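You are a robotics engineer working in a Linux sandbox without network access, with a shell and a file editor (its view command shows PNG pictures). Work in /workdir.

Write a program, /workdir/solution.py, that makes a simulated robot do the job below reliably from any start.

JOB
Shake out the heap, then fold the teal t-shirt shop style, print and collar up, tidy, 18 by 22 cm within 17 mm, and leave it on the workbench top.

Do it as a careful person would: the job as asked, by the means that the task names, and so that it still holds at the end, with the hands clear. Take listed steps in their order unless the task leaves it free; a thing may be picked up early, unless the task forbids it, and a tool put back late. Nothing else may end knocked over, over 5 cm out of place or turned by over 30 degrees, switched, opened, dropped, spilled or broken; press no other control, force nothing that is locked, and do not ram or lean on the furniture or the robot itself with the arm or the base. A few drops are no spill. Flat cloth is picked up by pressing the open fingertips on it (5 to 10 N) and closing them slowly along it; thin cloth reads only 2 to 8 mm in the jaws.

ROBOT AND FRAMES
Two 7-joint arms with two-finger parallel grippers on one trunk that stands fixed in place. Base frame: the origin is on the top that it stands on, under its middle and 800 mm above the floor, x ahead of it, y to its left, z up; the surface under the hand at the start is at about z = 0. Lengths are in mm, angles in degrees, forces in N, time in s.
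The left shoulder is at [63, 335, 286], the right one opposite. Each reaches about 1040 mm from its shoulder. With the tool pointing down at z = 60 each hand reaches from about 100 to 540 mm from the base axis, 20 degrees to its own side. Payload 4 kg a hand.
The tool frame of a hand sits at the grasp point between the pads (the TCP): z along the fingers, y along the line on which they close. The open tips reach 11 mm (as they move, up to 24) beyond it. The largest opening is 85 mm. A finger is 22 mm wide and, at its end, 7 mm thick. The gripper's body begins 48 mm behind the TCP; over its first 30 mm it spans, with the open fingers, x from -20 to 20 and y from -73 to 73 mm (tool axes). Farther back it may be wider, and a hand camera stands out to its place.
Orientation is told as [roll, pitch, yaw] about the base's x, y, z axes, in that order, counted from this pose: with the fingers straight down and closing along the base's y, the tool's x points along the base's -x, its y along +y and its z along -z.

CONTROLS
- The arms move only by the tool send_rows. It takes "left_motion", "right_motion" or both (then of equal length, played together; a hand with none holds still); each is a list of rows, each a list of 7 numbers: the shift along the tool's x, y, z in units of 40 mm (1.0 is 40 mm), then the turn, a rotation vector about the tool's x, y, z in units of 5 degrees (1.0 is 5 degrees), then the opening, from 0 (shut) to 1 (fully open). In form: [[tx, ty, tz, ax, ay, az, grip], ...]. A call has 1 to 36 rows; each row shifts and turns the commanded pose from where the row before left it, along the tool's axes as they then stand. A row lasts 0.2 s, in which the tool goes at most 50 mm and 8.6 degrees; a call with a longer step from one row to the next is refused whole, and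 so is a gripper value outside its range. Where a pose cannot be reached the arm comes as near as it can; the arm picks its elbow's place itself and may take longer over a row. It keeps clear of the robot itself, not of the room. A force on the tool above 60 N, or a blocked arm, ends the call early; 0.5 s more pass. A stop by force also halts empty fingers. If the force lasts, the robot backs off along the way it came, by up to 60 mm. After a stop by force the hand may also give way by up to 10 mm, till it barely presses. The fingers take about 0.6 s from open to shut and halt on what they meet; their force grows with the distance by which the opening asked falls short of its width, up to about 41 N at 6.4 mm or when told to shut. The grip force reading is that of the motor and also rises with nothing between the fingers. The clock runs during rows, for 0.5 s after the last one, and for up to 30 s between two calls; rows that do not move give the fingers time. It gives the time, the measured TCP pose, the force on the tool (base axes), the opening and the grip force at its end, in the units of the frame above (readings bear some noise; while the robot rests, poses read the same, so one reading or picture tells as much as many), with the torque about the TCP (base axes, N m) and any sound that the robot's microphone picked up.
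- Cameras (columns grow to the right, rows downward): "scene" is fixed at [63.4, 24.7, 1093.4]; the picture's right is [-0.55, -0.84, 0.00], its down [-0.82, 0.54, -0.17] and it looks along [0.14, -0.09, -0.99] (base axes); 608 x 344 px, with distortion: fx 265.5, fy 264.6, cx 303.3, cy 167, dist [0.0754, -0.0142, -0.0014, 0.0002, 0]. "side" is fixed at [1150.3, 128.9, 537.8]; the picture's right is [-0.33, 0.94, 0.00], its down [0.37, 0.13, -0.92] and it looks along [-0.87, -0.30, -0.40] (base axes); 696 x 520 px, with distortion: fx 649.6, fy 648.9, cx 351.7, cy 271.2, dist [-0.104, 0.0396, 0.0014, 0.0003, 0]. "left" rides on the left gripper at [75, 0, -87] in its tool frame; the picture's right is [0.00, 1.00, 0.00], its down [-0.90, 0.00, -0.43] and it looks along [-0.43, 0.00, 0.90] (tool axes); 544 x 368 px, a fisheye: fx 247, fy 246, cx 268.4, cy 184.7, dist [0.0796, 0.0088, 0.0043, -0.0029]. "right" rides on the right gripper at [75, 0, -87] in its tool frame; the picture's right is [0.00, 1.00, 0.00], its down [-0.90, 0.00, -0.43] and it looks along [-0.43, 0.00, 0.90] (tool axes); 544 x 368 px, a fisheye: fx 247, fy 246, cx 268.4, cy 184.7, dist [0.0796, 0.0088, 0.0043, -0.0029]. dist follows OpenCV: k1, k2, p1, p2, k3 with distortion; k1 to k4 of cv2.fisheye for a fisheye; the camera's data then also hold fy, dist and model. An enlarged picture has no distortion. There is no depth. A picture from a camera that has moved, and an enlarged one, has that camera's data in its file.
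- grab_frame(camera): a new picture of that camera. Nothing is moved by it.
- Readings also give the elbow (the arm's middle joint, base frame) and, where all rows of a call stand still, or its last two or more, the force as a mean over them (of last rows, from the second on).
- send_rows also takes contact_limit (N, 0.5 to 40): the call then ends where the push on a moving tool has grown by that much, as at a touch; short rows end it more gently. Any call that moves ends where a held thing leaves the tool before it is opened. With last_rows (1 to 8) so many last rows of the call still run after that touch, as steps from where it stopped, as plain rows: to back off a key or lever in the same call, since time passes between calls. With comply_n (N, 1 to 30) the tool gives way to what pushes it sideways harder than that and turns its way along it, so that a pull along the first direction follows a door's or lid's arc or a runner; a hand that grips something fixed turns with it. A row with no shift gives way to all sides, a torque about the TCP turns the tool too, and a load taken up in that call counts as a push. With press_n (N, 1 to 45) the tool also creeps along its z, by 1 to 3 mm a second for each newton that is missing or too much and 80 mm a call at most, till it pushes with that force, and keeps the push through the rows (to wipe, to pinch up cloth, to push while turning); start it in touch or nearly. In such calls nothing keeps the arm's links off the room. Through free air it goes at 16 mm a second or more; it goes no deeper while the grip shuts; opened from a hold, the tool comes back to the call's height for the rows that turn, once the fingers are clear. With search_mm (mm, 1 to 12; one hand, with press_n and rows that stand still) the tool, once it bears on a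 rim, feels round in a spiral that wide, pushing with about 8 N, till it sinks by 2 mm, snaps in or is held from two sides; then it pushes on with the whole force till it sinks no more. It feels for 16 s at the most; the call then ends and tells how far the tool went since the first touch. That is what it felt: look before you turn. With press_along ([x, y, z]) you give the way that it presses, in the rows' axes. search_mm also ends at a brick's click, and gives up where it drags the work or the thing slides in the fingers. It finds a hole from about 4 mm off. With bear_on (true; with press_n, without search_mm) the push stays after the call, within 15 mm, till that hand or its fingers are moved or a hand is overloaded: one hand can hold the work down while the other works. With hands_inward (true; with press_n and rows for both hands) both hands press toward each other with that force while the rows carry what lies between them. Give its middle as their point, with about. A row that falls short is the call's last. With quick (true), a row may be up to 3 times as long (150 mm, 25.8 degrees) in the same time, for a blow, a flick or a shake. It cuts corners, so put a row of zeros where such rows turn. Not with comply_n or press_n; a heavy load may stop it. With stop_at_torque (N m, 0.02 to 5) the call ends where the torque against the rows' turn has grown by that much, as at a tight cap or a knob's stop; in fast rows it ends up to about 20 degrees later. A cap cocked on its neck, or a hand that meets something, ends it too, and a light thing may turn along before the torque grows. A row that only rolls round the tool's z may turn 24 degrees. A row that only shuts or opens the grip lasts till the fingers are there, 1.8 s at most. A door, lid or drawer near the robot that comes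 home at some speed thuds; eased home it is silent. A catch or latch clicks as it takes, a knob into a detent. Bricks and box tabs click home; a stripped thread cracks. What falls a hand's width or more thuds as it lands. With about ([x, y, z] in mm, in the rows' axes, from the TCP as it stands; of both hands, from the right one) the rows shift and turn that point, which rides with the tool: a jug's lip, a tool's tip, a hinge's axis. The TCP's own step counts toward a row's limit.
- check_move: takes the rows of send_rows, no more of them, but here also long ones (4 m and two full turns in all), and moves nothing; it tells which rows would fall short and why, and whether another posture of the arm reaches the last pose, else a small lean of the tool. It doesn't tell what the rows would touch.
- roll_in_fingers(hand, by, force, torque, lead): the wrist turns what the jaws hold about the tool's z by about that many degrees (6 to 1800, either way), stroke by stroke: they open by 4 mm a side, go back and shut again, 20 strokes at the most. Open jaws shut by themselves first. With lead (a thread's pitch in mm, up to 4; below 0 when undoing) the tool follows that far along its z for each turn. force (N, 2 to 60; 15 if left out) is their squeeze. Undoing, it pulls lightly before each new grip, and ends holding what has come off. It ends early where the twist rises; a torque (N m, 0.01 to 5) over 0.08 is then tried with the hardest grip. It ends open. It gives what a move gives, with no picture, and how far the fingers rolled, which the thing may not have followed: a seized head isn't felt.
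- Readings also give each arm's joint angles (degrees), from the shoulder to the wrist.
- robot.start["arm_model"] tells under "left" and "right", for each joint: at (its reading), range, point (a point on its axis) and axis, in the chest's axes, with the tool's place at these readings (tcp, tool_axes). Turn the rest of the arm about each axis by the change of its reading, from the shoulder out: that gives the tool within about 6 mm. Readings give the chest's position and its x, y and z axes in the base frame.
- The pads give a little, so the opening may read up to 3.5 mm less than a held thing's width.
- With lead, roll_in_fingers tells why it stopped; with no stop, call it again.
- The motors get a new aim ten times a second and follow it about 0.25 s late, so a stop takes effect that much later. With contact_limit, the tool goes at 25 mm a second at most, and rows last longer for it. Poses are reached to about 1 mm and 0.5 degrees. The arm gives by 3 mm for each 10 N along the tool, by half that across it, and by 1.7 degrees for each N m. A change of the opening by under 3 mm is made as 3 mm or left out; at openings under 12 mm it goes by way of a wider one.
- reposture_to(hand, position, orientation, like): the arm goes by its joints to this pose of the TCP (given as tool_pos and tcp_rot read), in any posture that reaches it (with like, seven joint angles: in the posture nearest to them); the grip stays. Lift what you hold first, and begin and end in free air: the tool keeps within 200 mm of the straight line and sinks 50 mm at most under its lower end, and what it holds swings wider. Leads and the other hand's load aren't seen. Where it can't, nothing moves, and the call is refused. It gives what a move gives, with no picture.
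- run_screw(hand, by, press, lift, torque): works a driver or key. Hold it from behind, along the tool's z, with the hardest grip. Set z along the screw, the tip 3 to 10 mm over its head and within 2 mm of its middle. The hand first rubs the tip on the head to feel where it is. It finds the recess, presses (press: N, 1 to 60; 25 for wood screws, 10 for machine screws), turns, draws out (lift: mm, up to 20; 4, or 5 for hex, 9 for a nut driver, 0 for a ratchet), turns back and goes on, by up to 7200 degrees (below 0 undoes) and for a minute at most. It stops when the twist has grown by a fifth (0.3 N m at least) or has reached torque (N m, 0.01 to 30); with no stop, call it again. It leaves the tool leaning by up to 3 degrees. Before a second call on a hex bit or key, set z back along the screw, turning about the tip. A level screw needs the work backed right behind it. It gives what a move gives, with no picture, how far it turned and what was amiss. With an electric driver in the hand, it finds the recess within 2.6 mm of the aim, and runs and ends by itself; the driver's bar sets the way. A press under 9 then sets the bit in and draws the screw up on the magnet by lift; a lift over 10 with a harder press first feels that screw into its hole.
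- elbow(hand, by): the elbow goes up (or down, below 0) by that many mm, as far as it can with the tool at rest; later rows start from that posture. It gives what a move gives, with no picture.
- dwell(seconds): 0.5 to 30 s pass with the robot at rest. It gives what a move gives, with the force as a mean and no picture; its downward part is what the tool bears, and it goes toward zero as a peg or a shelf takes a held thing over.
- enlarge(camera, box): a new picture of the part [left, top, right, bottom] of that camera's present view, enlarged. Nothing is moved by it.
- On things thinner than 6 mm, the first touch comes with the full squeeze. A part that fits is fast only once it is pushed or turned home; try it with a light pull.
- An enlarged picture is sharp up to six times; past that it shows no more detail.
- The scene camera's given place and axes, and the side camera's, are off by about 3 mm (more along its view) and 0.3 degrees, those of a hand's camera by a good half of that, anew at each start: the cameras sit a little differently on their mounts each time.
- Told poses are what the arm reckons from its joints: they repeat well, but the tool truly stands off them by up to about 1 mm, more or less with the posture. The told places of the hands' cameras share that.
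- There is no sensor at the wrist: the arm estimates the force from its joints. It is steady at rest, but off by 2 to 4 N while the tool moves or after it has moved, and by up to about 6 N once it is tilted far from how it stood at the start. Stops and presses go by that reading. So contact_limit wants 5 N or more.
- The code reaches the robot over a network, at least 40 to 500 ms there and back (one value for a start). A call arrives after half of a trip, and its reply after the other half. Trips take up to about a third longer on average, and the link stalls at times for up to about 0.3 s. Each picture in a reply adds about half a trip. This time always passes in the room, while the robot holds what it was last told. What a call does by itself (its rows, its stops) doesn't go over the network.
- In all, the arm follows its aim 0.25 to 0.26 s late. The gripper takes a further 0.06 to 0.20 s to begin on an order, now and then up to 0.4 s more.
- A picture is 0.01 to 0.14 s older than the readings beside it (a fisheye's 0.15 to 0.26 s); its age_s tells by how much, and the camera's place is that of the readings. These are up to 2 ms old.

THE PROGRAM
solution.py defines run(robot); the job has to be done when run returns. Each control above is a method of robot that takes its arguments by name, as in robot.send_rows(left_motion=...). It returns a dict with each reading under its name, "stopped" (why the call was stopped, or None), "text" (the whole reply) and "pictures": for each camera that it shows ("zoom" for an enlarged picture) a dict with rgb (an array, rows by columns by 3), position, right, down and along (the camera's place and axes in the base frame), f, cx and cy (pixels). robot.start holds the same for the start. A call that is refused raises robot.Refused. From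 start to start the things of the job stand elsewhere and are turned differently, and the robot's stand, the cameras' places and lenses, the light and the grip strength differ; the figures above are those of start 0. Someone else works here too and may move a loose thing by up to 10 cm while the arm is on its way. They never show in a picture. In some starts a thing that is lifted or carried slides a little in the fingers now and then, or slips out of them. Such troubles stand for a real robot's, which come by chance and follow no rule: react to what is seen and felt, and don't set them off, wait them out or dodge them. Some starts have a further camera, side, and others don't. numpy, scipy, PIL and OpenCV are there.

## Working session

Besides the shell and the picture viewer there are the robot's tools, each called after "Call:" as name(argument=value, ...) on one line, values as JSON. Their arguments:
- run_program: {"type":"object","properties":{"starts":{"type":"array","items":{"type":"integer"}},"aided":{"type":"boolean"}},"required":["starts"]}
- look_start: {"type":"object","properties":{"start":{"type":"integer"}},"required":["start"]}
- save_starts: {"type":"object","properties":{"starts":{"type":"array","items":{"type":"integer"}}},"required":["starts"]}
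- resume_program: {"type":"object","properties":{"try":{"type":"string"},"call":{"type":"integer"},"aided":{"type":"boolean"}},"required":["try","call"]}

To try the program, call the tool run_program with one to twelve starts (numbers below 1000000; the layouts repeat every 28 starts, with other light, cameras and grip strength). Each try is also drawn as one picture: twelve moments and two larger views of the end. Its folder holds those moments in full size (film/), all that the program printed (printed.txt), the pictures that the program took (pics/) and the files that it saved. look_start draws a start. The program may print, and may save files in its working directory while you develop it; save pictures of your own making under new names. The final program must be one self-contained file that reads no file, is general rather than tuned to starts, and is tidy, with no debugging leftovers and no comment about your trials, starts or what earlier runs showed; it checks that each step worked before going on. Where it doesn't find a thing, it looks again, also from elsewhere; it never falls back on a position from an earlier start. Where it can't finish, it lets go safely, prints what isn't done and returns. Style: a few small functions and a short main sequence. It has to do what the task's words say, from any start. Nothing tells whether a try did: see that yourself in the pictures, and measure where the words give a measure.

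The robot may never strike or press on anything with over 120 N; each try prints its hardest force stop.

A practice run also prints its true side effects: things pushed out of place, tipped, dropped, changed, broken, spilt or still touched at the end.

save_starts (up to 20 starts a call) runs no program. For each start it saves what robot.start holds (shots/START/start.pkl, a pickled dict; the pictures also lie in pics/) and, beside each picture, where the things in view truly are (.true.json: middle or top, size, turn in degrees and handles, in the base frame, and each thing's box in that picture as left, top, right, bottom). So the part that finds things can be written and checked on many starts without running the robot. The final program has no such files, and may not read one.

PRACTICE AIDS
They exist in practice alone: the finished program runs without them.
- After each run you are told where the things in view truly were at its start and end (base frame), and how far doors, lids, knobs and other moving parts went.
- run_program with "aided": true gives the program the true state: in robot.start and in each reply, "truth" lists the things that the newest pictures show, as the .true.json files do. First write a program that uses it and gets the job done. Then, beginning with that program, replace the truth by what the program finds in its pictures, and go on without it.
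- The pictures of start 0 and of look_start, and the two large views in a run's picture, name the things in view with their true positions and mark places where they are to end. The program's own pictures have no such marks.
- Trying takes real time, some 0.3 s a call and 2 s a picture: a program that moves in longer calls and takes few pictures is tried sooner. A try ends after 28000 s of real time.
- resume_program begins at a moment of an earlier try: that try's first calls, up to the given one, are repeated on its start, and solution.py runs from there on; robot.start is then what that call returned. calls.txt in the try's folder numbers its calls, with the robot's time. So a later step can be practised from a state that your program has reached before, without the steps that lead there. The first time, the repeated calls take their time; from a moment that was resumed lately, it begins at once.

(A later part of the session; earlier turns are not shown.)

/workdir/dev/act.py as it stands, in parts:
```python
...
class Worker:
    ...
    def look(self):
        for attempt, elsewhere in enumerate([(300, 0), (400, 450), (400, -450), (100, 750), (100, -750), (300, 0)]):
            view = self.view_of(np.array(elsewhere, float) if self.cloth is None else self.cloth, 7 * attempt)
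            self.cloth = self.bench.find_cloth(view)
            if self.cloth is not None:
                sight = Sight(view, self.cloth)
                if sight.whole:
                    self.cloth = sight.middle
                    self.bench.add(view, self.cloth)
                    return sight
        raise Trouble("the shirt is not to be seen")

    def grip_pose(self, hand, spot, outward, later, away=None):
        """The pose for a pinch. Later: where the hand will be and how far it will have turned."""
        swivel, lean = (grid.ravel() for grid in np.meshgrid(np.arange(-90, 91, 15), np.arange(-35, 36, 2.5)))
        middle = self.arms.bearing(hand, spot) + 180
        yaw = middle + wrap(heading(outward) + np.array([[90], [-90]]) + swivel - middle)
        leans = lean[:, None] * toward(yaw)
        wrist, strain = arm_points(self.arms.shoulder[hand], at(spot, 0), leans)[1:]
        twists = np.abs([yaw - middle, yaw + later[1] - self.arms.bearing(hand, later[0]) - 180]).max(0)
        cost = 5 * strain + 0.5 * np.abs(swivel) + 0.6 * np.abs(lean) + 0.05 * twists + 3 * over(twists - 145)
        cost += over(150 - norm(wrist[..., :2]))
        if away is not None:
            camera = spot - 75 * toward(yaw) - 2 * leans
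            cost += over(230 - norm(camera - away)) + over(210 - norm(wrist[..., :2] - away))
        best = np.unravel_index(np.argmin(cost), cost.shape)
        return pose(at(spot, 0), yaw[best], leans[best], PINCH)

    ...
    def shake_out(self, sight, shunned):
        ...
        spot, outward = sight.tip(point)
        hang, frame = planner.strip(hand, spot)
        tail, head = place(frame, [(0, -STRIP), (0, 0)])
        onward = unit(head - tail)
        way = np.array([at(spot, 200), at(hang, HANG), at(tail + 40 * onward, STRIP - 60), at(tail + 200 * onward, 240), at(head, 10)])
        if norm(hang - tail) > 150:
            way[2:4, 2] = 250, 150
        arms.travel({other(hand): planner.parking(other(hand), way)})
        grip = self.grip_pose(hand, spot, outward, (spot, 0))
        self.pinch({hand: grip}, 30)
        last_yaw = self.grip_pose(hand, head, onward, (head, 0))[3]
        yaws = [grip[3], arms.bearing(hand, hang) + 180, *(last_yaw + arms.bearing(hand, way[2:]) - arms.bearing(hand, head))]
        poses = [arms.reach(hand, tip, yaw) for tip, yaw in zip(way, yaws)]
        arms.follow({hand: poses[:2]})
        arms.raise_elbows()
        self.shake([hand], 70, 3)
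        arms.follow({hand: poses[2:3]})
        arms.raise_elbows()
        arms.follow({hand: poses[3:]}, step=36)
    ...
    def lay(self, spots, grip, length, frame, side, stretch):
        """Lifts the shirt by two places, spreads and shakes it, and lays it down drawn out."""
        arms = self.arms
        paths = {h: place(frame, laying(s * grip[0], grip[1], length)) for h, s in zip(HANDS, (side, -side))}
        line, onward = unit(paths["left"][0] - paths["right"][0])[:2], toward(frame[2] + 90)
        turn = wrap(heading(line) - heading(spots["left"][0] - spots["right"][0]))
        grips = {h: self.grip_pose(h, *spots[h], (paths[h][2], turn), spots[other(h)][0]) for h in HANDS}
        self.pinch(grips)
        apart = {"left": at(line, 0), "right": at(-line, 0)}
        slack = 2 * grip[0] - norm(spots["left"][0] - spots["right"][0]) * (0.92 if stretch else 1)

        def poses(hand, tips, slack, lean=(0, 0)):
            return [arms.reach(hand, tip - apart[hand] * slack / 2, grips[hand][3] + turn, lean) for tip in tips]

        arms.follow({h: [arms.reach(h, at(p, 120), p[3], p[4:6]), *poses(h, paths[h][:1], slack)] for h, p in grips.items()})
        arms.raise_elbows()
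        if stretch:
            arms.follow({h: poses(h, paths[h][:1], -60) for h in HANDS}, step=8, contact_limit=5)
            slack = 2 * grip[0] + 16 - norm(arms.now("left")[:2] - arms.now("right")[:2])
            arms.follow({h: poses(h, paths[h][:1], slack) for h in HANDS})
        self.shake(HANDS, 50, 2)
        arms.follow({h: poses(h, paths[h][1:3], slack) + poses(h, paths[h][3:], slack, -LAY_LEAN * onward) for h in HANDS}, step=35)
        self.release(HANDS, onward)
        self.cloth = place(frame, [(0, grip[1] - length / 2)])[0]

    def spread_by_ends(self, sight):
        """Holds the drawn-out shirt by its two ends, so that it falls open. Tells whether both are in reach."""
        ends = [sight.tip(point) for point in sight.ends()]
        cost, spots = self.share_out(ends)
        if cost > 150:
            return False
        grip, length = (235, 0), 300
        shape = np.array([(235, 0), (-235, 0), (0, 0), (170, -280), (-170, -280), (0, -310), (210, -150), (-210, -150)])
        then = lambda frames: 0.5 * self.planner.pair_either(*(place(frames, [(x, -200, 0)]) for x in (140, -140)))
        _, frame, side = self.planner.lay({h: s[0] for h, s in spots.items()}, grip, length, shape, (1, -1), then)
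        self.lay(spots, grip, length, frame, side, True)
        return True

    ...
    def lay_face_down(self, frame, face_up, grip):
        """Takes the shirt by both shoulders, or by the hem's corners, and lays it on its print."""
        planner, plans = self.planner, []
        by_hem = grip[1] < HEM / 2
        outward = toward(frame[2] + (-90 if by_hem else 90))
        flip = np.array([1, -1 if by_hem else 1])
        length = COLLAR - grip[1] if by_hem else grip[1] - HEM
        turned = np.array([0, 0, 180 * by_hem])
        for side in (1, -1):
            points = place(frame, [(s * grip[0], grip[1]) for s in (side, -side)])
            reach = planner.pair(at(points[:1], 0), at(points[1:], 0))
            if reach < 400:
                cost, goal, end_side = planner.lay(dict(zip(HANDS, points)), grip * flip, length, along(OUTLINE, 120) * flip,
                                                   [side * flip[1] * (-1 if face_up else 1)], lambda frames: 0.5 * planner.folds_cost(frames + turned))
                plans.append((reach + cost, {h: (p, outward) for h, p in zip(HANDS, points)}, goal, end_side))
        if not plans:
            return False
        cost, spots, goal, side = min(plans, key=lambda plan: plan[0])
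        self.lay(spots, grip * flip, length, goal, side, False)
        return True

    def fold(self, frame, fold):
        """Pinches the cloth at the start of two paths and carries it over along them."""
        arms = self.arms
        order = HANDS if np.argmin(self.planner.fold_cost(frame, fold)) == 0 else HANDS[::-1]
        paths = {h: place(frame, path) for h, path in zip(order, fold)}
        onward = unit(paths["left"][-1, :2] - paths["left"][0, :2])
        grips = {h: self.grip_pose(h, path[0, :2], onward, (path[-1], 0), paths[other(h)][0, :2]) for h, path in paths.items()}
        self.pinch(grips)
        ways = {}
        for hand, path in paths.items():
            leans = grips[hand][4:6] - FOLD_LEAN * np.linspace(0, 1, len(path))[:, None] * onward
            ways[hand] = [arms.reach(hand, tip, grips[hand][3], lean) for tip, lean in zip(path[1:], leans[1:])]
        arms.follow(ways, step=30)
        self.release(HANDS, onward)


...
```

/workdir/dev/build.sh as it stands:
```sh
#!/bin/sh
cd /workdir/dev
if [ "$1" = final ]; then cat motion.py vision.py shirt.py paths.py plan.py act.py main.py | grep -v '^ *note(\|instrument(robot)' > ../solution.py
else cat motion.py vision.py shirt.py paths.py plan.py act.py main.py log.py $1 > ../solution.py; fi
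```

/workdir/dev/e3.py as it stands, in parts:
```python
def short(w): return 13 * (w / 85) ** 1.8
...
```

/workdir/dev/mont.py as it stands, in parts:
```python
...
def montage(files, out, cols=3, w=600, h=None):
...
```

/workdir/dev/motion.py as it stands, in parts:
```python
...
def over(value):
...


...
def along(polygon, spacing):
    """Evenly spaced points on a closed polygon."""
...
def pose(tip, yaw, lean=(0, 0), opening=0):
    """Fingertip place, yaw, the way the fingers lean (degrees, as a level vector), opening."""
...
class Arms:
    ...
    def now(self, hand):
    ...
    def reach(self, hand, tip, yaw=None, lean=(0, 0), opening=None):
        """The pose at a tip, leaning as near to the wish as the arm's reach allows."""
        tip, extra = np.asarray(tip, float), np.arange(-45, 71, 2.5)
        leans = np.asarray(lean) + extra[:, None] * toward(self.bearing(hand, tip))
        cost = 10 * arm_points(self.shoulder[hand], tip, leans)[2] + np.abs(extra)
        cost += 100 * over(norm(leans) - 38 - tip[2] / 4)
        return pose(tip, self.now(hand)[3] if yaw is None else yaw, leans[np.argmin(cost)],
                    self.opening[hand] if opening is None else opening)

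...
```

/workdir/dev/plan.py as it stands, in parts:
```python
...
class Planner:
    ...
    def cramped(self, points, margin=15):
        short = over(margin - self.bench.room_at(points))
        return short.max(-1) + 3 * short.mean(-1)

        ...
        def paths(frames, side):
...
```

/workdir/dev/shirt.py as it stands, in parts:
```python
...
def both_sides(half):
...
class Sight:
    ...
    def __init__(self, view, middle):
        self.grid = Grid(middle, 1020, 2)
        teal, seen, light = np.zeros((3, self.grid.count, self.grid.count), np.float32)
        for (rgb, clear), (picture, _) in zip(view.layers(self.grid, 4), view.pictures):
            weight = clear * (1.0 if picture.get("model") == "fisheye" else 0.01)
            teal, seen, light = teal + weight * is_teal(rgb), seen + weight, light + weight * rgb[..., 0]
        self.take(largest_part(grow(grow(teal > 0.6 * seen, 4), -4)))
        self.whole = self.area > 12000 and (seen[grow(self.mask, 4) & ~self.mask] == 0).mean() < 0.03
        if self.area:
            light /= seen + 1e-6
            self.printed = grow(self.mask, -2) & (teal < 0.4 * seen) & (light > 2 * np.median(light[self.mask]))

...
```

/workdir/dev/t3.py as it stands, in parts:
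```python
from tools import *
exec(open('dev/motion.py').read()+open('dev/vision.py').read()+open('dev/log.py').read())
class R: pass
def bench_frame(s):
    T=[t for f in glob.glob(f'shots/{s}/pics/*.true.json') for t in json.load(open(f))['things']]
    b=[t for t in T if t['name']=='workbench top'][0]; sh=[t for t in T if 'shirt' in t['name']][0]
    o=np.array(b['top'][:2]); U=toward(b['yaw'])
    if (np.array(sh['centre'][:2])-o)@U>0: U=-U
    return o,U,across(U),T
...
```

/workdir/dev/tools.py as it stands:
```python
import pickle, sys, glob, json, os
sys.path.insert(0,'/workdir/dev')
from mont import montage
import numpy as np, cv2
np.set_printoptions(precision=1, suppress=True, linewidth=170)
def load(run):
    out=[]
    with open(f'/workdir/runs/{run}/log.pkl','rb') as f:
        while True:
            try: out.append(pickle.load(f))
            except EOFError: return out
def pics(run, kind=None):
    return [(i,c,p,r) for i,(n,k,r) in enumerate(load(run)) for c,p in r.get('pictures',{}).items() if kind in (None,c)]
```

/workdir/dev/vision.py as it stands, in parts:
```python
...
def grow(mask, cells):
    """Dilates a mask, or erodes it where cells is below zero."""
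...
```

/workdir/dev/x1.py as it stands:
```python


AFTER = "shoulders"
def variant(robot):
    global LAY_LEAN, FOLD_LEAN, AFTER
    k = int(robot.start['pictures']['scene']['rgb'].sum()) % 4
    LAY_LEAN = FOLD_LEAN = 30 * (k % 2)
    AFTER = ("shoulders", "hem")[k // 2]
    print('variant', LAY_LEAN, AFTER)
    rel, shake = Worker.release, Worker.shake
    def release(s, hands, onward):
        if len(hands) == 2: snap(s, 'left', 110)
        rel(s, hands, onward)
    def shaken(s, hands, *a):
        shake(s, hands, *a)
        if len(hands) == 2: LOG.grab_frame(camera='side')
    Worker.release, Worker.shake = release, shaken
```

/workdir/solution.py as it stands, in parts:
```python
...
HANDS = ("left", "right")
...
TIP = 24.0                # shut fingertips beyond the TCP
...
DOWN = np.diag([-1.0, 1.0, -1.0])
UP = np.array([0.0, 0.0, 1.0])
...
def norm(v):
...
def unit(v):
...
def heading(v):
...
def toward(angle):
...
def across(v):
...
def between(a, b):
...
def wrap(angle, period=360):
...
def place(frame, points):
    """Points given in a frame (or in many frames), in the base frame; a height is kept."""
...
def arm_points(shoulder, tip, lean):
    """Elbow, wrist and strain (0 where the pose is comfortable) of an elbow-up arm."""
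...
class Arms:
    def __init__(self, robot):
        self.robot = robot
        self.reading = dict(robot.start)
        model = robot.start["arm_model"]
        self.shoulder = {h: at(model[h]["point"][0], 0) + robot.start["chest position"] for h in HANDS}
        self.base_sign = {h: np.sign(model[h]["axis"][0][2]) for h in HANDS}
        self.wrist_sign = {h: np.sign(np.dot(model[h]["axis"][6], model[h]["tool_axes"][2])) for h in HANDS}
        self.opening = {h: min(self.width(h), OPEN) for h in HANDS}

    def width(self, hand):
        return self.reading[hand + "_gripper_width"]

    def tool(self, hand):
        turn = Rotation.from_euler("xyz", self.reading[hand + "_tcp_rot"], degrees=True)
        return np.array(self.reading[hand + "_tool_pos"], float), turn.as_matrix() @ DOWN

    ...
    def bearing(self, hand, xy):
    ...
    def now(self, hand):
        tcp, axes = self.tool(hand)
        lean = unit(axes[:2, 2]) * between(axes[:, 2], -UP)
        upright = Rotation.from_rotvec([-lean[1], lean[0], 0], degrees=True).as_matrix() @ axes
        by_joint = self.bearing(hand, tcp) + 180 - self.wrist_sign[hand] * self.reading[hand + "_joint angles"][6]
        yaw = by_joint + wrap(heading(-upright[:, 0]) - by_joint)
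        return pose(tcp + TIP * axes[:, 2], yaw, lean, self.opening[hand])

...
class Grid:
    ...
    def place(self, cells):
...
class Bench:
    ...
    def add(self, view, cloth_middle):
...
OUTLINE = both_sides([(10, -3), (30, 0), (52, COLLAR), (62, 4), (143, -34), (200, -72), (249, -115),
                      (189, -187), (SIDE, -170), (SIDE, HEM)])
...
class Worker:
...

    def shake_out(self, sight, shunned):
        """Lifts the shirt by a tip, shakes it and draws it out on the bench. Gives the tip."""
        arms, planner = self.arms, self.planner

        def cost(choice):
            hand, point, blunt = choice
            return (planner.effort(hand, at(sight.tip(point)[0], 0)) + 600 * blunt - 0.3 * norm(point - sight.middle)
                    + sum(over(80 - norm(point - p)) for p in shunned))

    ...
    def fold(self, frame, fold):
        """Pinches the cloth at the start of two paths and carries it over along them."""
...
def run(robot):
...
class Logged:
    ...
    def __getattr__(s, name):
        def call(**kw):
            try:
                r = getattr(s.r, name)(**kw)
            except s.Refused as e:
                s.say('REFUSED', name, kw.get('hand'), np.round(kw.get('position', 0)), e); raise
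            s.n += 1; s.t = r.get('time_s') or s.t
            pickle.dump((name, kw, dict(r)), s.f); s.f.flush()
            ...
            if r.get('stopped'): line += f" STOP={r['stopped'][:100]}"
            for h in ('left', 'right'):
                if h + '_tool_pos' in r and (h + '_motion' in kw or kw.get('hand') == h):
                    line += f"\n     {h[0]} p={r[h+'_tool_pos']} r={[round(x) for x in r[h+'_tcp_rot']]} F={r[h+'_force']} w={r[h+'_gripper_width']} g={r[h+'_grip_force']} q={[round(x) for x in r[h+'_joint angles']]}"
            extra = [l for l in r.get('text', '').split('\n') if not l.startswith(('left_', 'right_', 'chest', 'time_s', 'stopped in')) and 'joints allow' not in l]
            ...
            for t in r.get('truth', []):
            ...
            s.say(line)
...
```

```bash
cd /workdir && cat > dev/mock.py <<'E'
from tools import *
import time
src=open('solution.py').read(); exec(src)
def bench_frame(s):
    T=[t for f in glob.glob(f'/workdir/shots/{s}/pics/*.true.json') for t in json.load(open(f))['things']]
    b=[t for t in T if t['name']=='workbench top'][0]; sh=[t for t in T if 'shirt' in t['name']][0]
    o=np.array(b['top'][:2]); U=toward(b['yaw'])
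    if (np.array(sh['centre'][:2])-o)@U>0: U=-U
    return o,U,across(U),sh
class Mock:
    class Refused(Exception): pass
    def __init__(s,n):
        s.start=pickle.load(open(f'/workdir/shots/{n}/start.pkl','rb')); s.o,s.U,s.V,sh=bench_frame(n)
        s.a=Arms(s); s.st={h:list(s.a.tool(h)) for h in HANDS}; s.w={h:85. for h in HANDS}; s.t=0; s.j7={h:s.start[h+'_joint angles'][6] for h in HANDS}
        s.cloth=np.array(sh['centre'][:2])+np.array([r*toward(a) for a,r in zip(range(0,360,40),(90,95,100,90,125,90,100,95,110))]); s.print=None
        s.tex=np.full((500,1000,3),70,np.uint8); R=lambda u0,v0,u1,v1,c:cv2.rectangle(s.tex,s.px(u0,v0),s.px(u1,v1),c,-1)
        R(-980,-360,980,210,(200,190,170))
        for b in ((-745,-65,-660,10),(-770,85,-680,160),(-980,-90,-800,210),(50,90,170,230),(530,20,980,170),(570,-90,980,-40)): R(*b,(60,60,120))
        for p,r in ((s.a.shoulder['left'],50),(s.a.shoulder['right'],50),(np.zeros(2),55)): cv2.circle(s.tex,s.q(p),int(r/2),(120,120,130),-1)
        s.trace=[]; s.worst=0
    def px(s,u,v): return (int(u/2+500),int(250-v/2))
    def q(s,p): d=np.asarray(p)[:2]-s.o; return s.px(d@s.U,d@s.V)
    def read(s,stopped=None):
        r={'time_s':round(s.t,1),'stopped':stopped,'text':''}
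        for h,(p,A) in s.st.items():
            tip=p+TIP*A[:,2]; lean=unit(A[:2,2])*between(A[:,2],-UP); e,w,st=arm_points(s.a.shoulder[h],tip,lean)
            up=Rotation.from_rotvec([-lean[1],lean[0],0],degrees=True).as_matrix()@A
            j=s.a.wrist_sign[h]*(s.a.bearing(h,p)+180-heading(-up[:,0])); s.j7[h]+=wrap(j-s.j7[h])
            if st>15 or abs(s.j7[h])>172: s.say.add(f'{h[0]} strain {st:.0f} j7 {s.j7[h]:.0f} z {tip[2]:.0f}')
            r.update({h+'_tool_pos':p.round(1).tolist(),h+'_tcp_rot':Rotation.from_matrix(A@DOWN).as_euler('xyz',degrees=True).tolist(),h+'_gripper_width':max(s.w[h],3),h+'_grip_force':0,h+'_force':[0,0,0],h+'_elbow':e.tolist(),h+'_joint angles':[0]*6+[s.j7[h]]})
        return r
    say=set()
    def send_rows(s,contact_limit=None,quick=False,**k):
        n=len(next(iter(k.values()))); assert n<=36; s.t+=0.7
        for i in range(n):
            s.t+=0.2
            for key,rows in k.items():
                h=key.split('_')[0]; r=np.array(rows[i]); p,A=s.st[h]; f=3 if quick else 1
                assert norm(r[:3])*40<=50*f and norm(r[3:6])*5<=8.6*f and 0<=r[6]<=1,(r,i,n)
                s.st[h]=[p+A@r[:3]*40,A@Rotation.from_rotvec(r[3:6]*5,degrees=True).as_matrix()]; s.w[h]=r[6]*85
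                tip=s.st[h][0]+TIP*s.st[h][1][:,2]
                if s.w[h]<5: s.trace.append((h,tip))
                if contact_limit and (tip[2]<0 or (tip[2]>100 and i>3)): return s.read('touch')
        return s.read()
    def reposture_to(s,hand,position,orientation,like):
        s.st[hand]=[np.array(position),Rotation.from_euler('xyz',orientation,degrees=True).as_matrix()@DOWN]; s.j7[hand]=like[6]; s.t+=2; return s.read()
    def elbow(s,**k): return s.read()
    def picture(s): 
        t=s.tex.copy(); cv2.fillPoly(t,[np.array([s.q(p) for p in s.cloth])],(30,100,100))
        if s.print is not None: cv2.circle(t,s.q(s.print),18,(220,220,200),-1)
        return t
    def enlarge(s,**k): return {}
    def grab_frame(s,camera):
        p=dict(s.start['pictures'][camera]); H,W=p['rgb'].shape[:2]
        if camera in HANDS:
            t,A=s.st[camera]; p.update(position=t+A@[75,0,-87],right=A@[0,1,0],down=A@unit([-.9,0,-.43]),along=A@unit([-.43,0,.9]))
        v,u=np.mgrid[:H,:W]; x,y=(u-p['cx'])/p['f'],(v-p['cy'])/p['f']; r=np.hypot(x,y)+1e-9
        if camera in HANDS:
            th=np.linspace(0,1.5,200); k=np.tan(np.interp(r,th*np.polyval([*p['dist'][::-1],1],th**2),th))/r; x,y=x*k,y*k
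        else: p['dist']=[0]*5
        d=x[...,None]*p['right']+y[...,None]*p['down']+p['along']; P=np.array(p['position'])+d*((4-p['position'][2])/np.minimum(d[...,2],-1e-3))[...,None]
        D=P[...,:2]-s.o; p['rgb']=cv2.remap(s.picture(),(D@s.U/2+500).astype('f4'),(250-D@s.V/2).astype('f4'),cv2.INTER_LINEAR)
        return {'pictures':{camera:p}}
ims=[]; os.makedirs('/tmp/mock',exist_ok=True); os.chdir('/tmp/mock')
def shot(M,text):
    im=M.picture()[...,::-1].copy()
    for h,p in M.trace: cv2.circle(im,M.q(p),2+int(p[2]/80),(0,0,255) if h=='left' else (255,0,0),1)
    M.trace=[]; im=im[110:460,120:820].copy(); cv2.putText(im,text,(5,35),0,1.2,(0,255,255),3); ims.append(im)
    print(' ',text,sorted(M.say)[:3],end=';'); M.say.clear()
for n in map(int,sys.argv[1:]):
    exec(src); M=Mock(n); last={}
    def hook(cls,name,after):
        f=getattr(cls,name)
        def g(*a,**k): r=f(*a,**k); after(r,*a[1:]); return r
        setattr(cls,name,g)
    hook(Planner,'strip',lambda r,*a:last.update(strip=r[1]))
    hook(Planner,'lay',lambda r,*a:last.update(cost=min(r[0],last.get('cost',1e9))))
    def tip(r,*a): M.cloth=place(last['strip'],[(0,12),(-25,-20),(-70,-250),(-70,-380),(0,-445),(70,-380),(70,-250),(25,-20)]); shot(M,f'{n} tip')
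    hook(Worker,'shake_out',tip)
    def laid(r,spots,grip,length,frame,side,stretch):
        if stretch:
            P=np.vstack([OUTLINE[:10],OUTLINE[13:]]); a,b=np.array([-219,-151]),np.array([155,-412]); x=unit(b-a); P=(P-(a+b)/2)@np.array([x,across(x)]).T*[1,-1]
            M.cloth=place(frame,P)
        else: M.cloth=place(frame,OUTLINE*[1,-np.sign(grip[1])])
        shot(M,f"lay {last.pop('cost'):.0f}")
    hook(Worker,'lay',laid)
    def folded(r,frame,fold,*a):
        if fold[0][0,1]>-60: shot(M,'folds')
    hook(Worker,'fold',folded)
    def variant(robot): pass
    t0=time.time(); k=len(ims); run(M); print(f'\n{n}: sim {M.t:.0f} cpu {time.time()-t0:.0f}')
    ims=ims[:k+4]+[np.zeros_like(ims[0])]*(k+4-len(ims))
montage(ims,'/workdir/v/a.png',4,400)
E
rm -f v/a.png; python3 dev/mock.py 0 4 2 6 9 17 16 1 2>&1 | tail -40
```

```text
  0 tip [];  lay 30 [];  lay 67 [];  folds [];
0: sim 164 cpu 11
  4 tip ['r strain 0 j7 173 z 266'];  lay 58 [];  lay 109 [];  folds [];
4: sim 164 cpu 12
Traceback (most recent call last):
  File "/workdir/dev/mock.py", line 91, in <module>
    t0=time.time(); k=len(ims); run(M); print(f'\n{n}: sim {M.t:.0f} cpu {time.time()-t0:.0f}')
                                ~~~^^^
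  File "<string>", line 894, in run
  File "<string>", line 656, in survey
  File "<string>", line 670, in look
Trouble: the shirt is not to be seen
```

```bash
cd /workdir && python3 - <<'E'
s=open('dev/shirt.py').read()
s=s.replace('''        self.whole = self.area > 12000 and (seen[grow(self.mask, 4) & ~self.mask] == 0).mean() < 0.03
        if self.area:
''','''        if self.area:
            self.hidden = (seen[grow(self.mask, 4) & ~self.mask] == 0).mean()
''')
open('dev/shirt.py','w').write(s)
s=open('dev/act.py').read()
s=s.replace("if sight.whole:","if sight.area > 12000 and sight.hidden < 0.08 + 0.1 * attempt:")
open('dev/act.py','w').write(s)
E
dev/build.sh x1.py; rm -f v/a.png; python3 dev/mock.py 0 4 2 6 9 17 16 1 2>&1 | tail -40
```

```text
  0 tip [];  lay 30 [];  lay 67 [];  folds [];
0: sim 164 cpu 13
  4 tip ['r strain 0 j7 173 z 266'];  lay 58 [];  lay 109 [];  folds [];
4: sim 164 cpu 13
  2 tip [];  lay 11 [];  lay 67 ['l strain 0 j7 174 z 402', 'l strain 0 j7 259 z 10', 'l strain 0 j7 263 z 160'];  folds [];
2: sim 180 cpu 13
  6 tip [];  lay 48 [];  lay 531 ['l strain 0 j7 263 z 10', 'l strain 0 j7 269 z 160', 'l strain 0 j7 273 z 367'];  folds [];
6: sim 173 cpu 12
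  9 tip [];  lay 48 [];  lay 558 ['l strain 6 j7 -200 z 402'];  folds [];
9: sim 163 cpu 12
  17 tip [];  lay 71 [];  lay 731 [];  folds [];
17: sim 166 cpu 12
  16 tip [];  lay 19 [];  lay 81 ['l strain 0 j7 -196 z 402'];  folds [];
16: sim 164 cpu 12
  1 tip [];  lay 152 [];  1 tip [];  lay 83 [];  1 tip [];
1: sim 161 cpu 13
```

View /workdir/v/a.png

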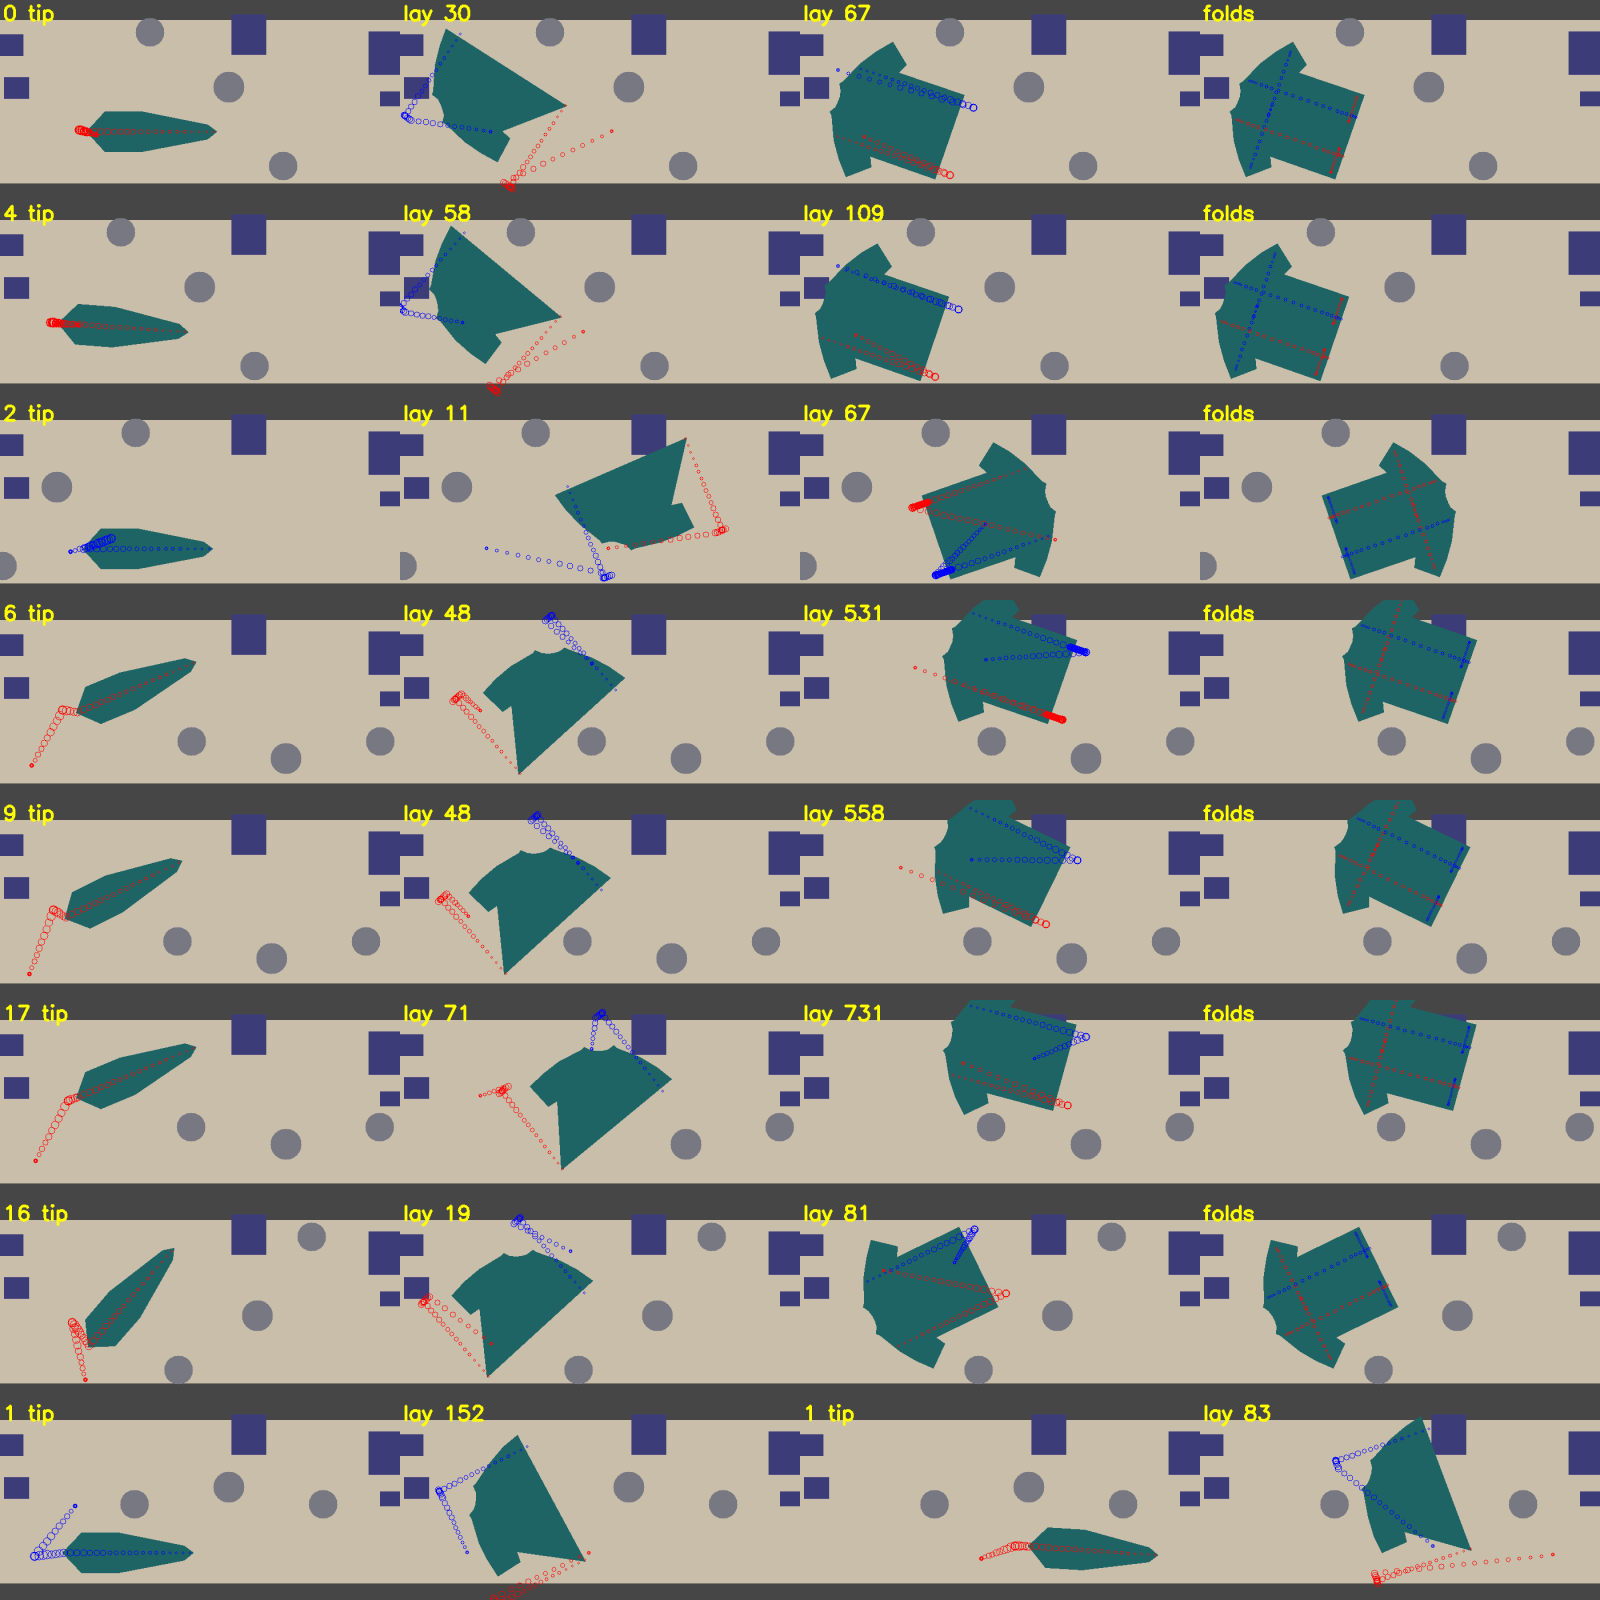

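```bash
cd /workdir && python3 - <<'E'
s=open('dev/motion.py').read()
s=s.replace('''        return pose(tip, self.now(hand)[3] if yaw is None else yaw, leans[np.argmin(cost)],
                    self.opening[hand] if opening is None else opening)''','''        middle = self.bearing(hand, tip) + 180
        yaw = np.clip(self.now(hand)[3] if yaw is None else yaw, middle - 155, middle + 155)
        return pose(tip, yaw, leans[np.argmin(cost)], self.opening[hand] if opening is None else opening)''')
open('dev/motion.py','w').write(s)
s=open('dev/act.py').read()
s=s.replace('''        twists = np.abs([yaw - middle, yaw + later[1] - self.arms.bearing(hand, later[0]) - 180]).max(0)
        cost = 5 * strain + 0.5 * np.abs(swivel) + 0.6 * np.abs(lean) + 0.05 * twists + 3 * over(twists - 145)
''','''        twists = np.abs([yaw + later[1] - self.arms.bearing(hand, tip) - 180 for tip in later[0]]).max(0)
        cost = 5 * strain + 0.5 * np.abs(swivel) + 0.6 * np.abs(lean) + 0.05 * twists + 0.3 * over(twists - 150)
        cost += 5 * over(np.abs(yaw - middle) - 150) + 0.03 * np.abs(yaw - middle)
''')
s=s.replace("(spot, 0))","([spot], 0))").replace("(head, 0))","([head], 0))").replace("(paths[h][2], turn)","(paths[h], turn)").replace("(path[-1], 0)","(path, 0)")
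s=s.replace("shape = np.array([(235, 0), (-235, 0), (0, 0), (170, -280), (-170, -280), (0, -310), (210, -150), (-210, -150)])","shape = along(both_sides([(235, 0), (190, -260), (90, -310)]), 70)")
s=s.replace("along(OUTLINE, 120) * flip","along(OUTLINE, 80) * flip")
open('dev/act.py','w').write(s)
s=open('dev/plan.py').read()
s=s.replace("return short.max(-1) + 3 * short.mean(-1)","return 2 * short.max(-1) + 6 * short.mean(-1)")
open('dev/plan.py','w').write(s)
E
dev/build.sh x1.py; python3 dev/mock.py 0 4 2 16 2>&1 | tail; python3 - <<'E'
import pickle
for s in (0,3,4,7,10,2,15,19,16,6,26,27,11,18,22,23,24,5,12,13,20):
    print(s,int(pickle.load(open(f'/workdir/shots/{s}/start.pkl','rb'))['pictures']['scene']['rgb'].sum())%4,end='; ')
E
```

```text
  0 tip [];  lay 32 [];  lay 69 [];  folds [];
0: sim 165 cpu 12
  4 tip ['r strain 0 j7 173 z 266'];  lay 67 [];  lay 74 [];  folds [];
4: sim 164 cpu 12
  2 tip [];  lay 26 [];  lay 68 ['l strain 0 j7 309 z 402', 'l strain 0 j7 394 z 10', 'l strain 0 j7 427 z 367'];  folds [];
2: sim 188 cpu 13
  16 tip [];  lay 19 [];  lay 81 [];  folds [];
16: sim 165 cpu 11
0 2; 3 0; 4 1; 7 0; 10 1; 2 2; 15 0; 19 0; 16 2; 6 3; 26 3; 27 0; 11 1; 18 3; 22 0; 23 1; 24 1; 5 2; 12 2; 13 2; 20 3; 
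```

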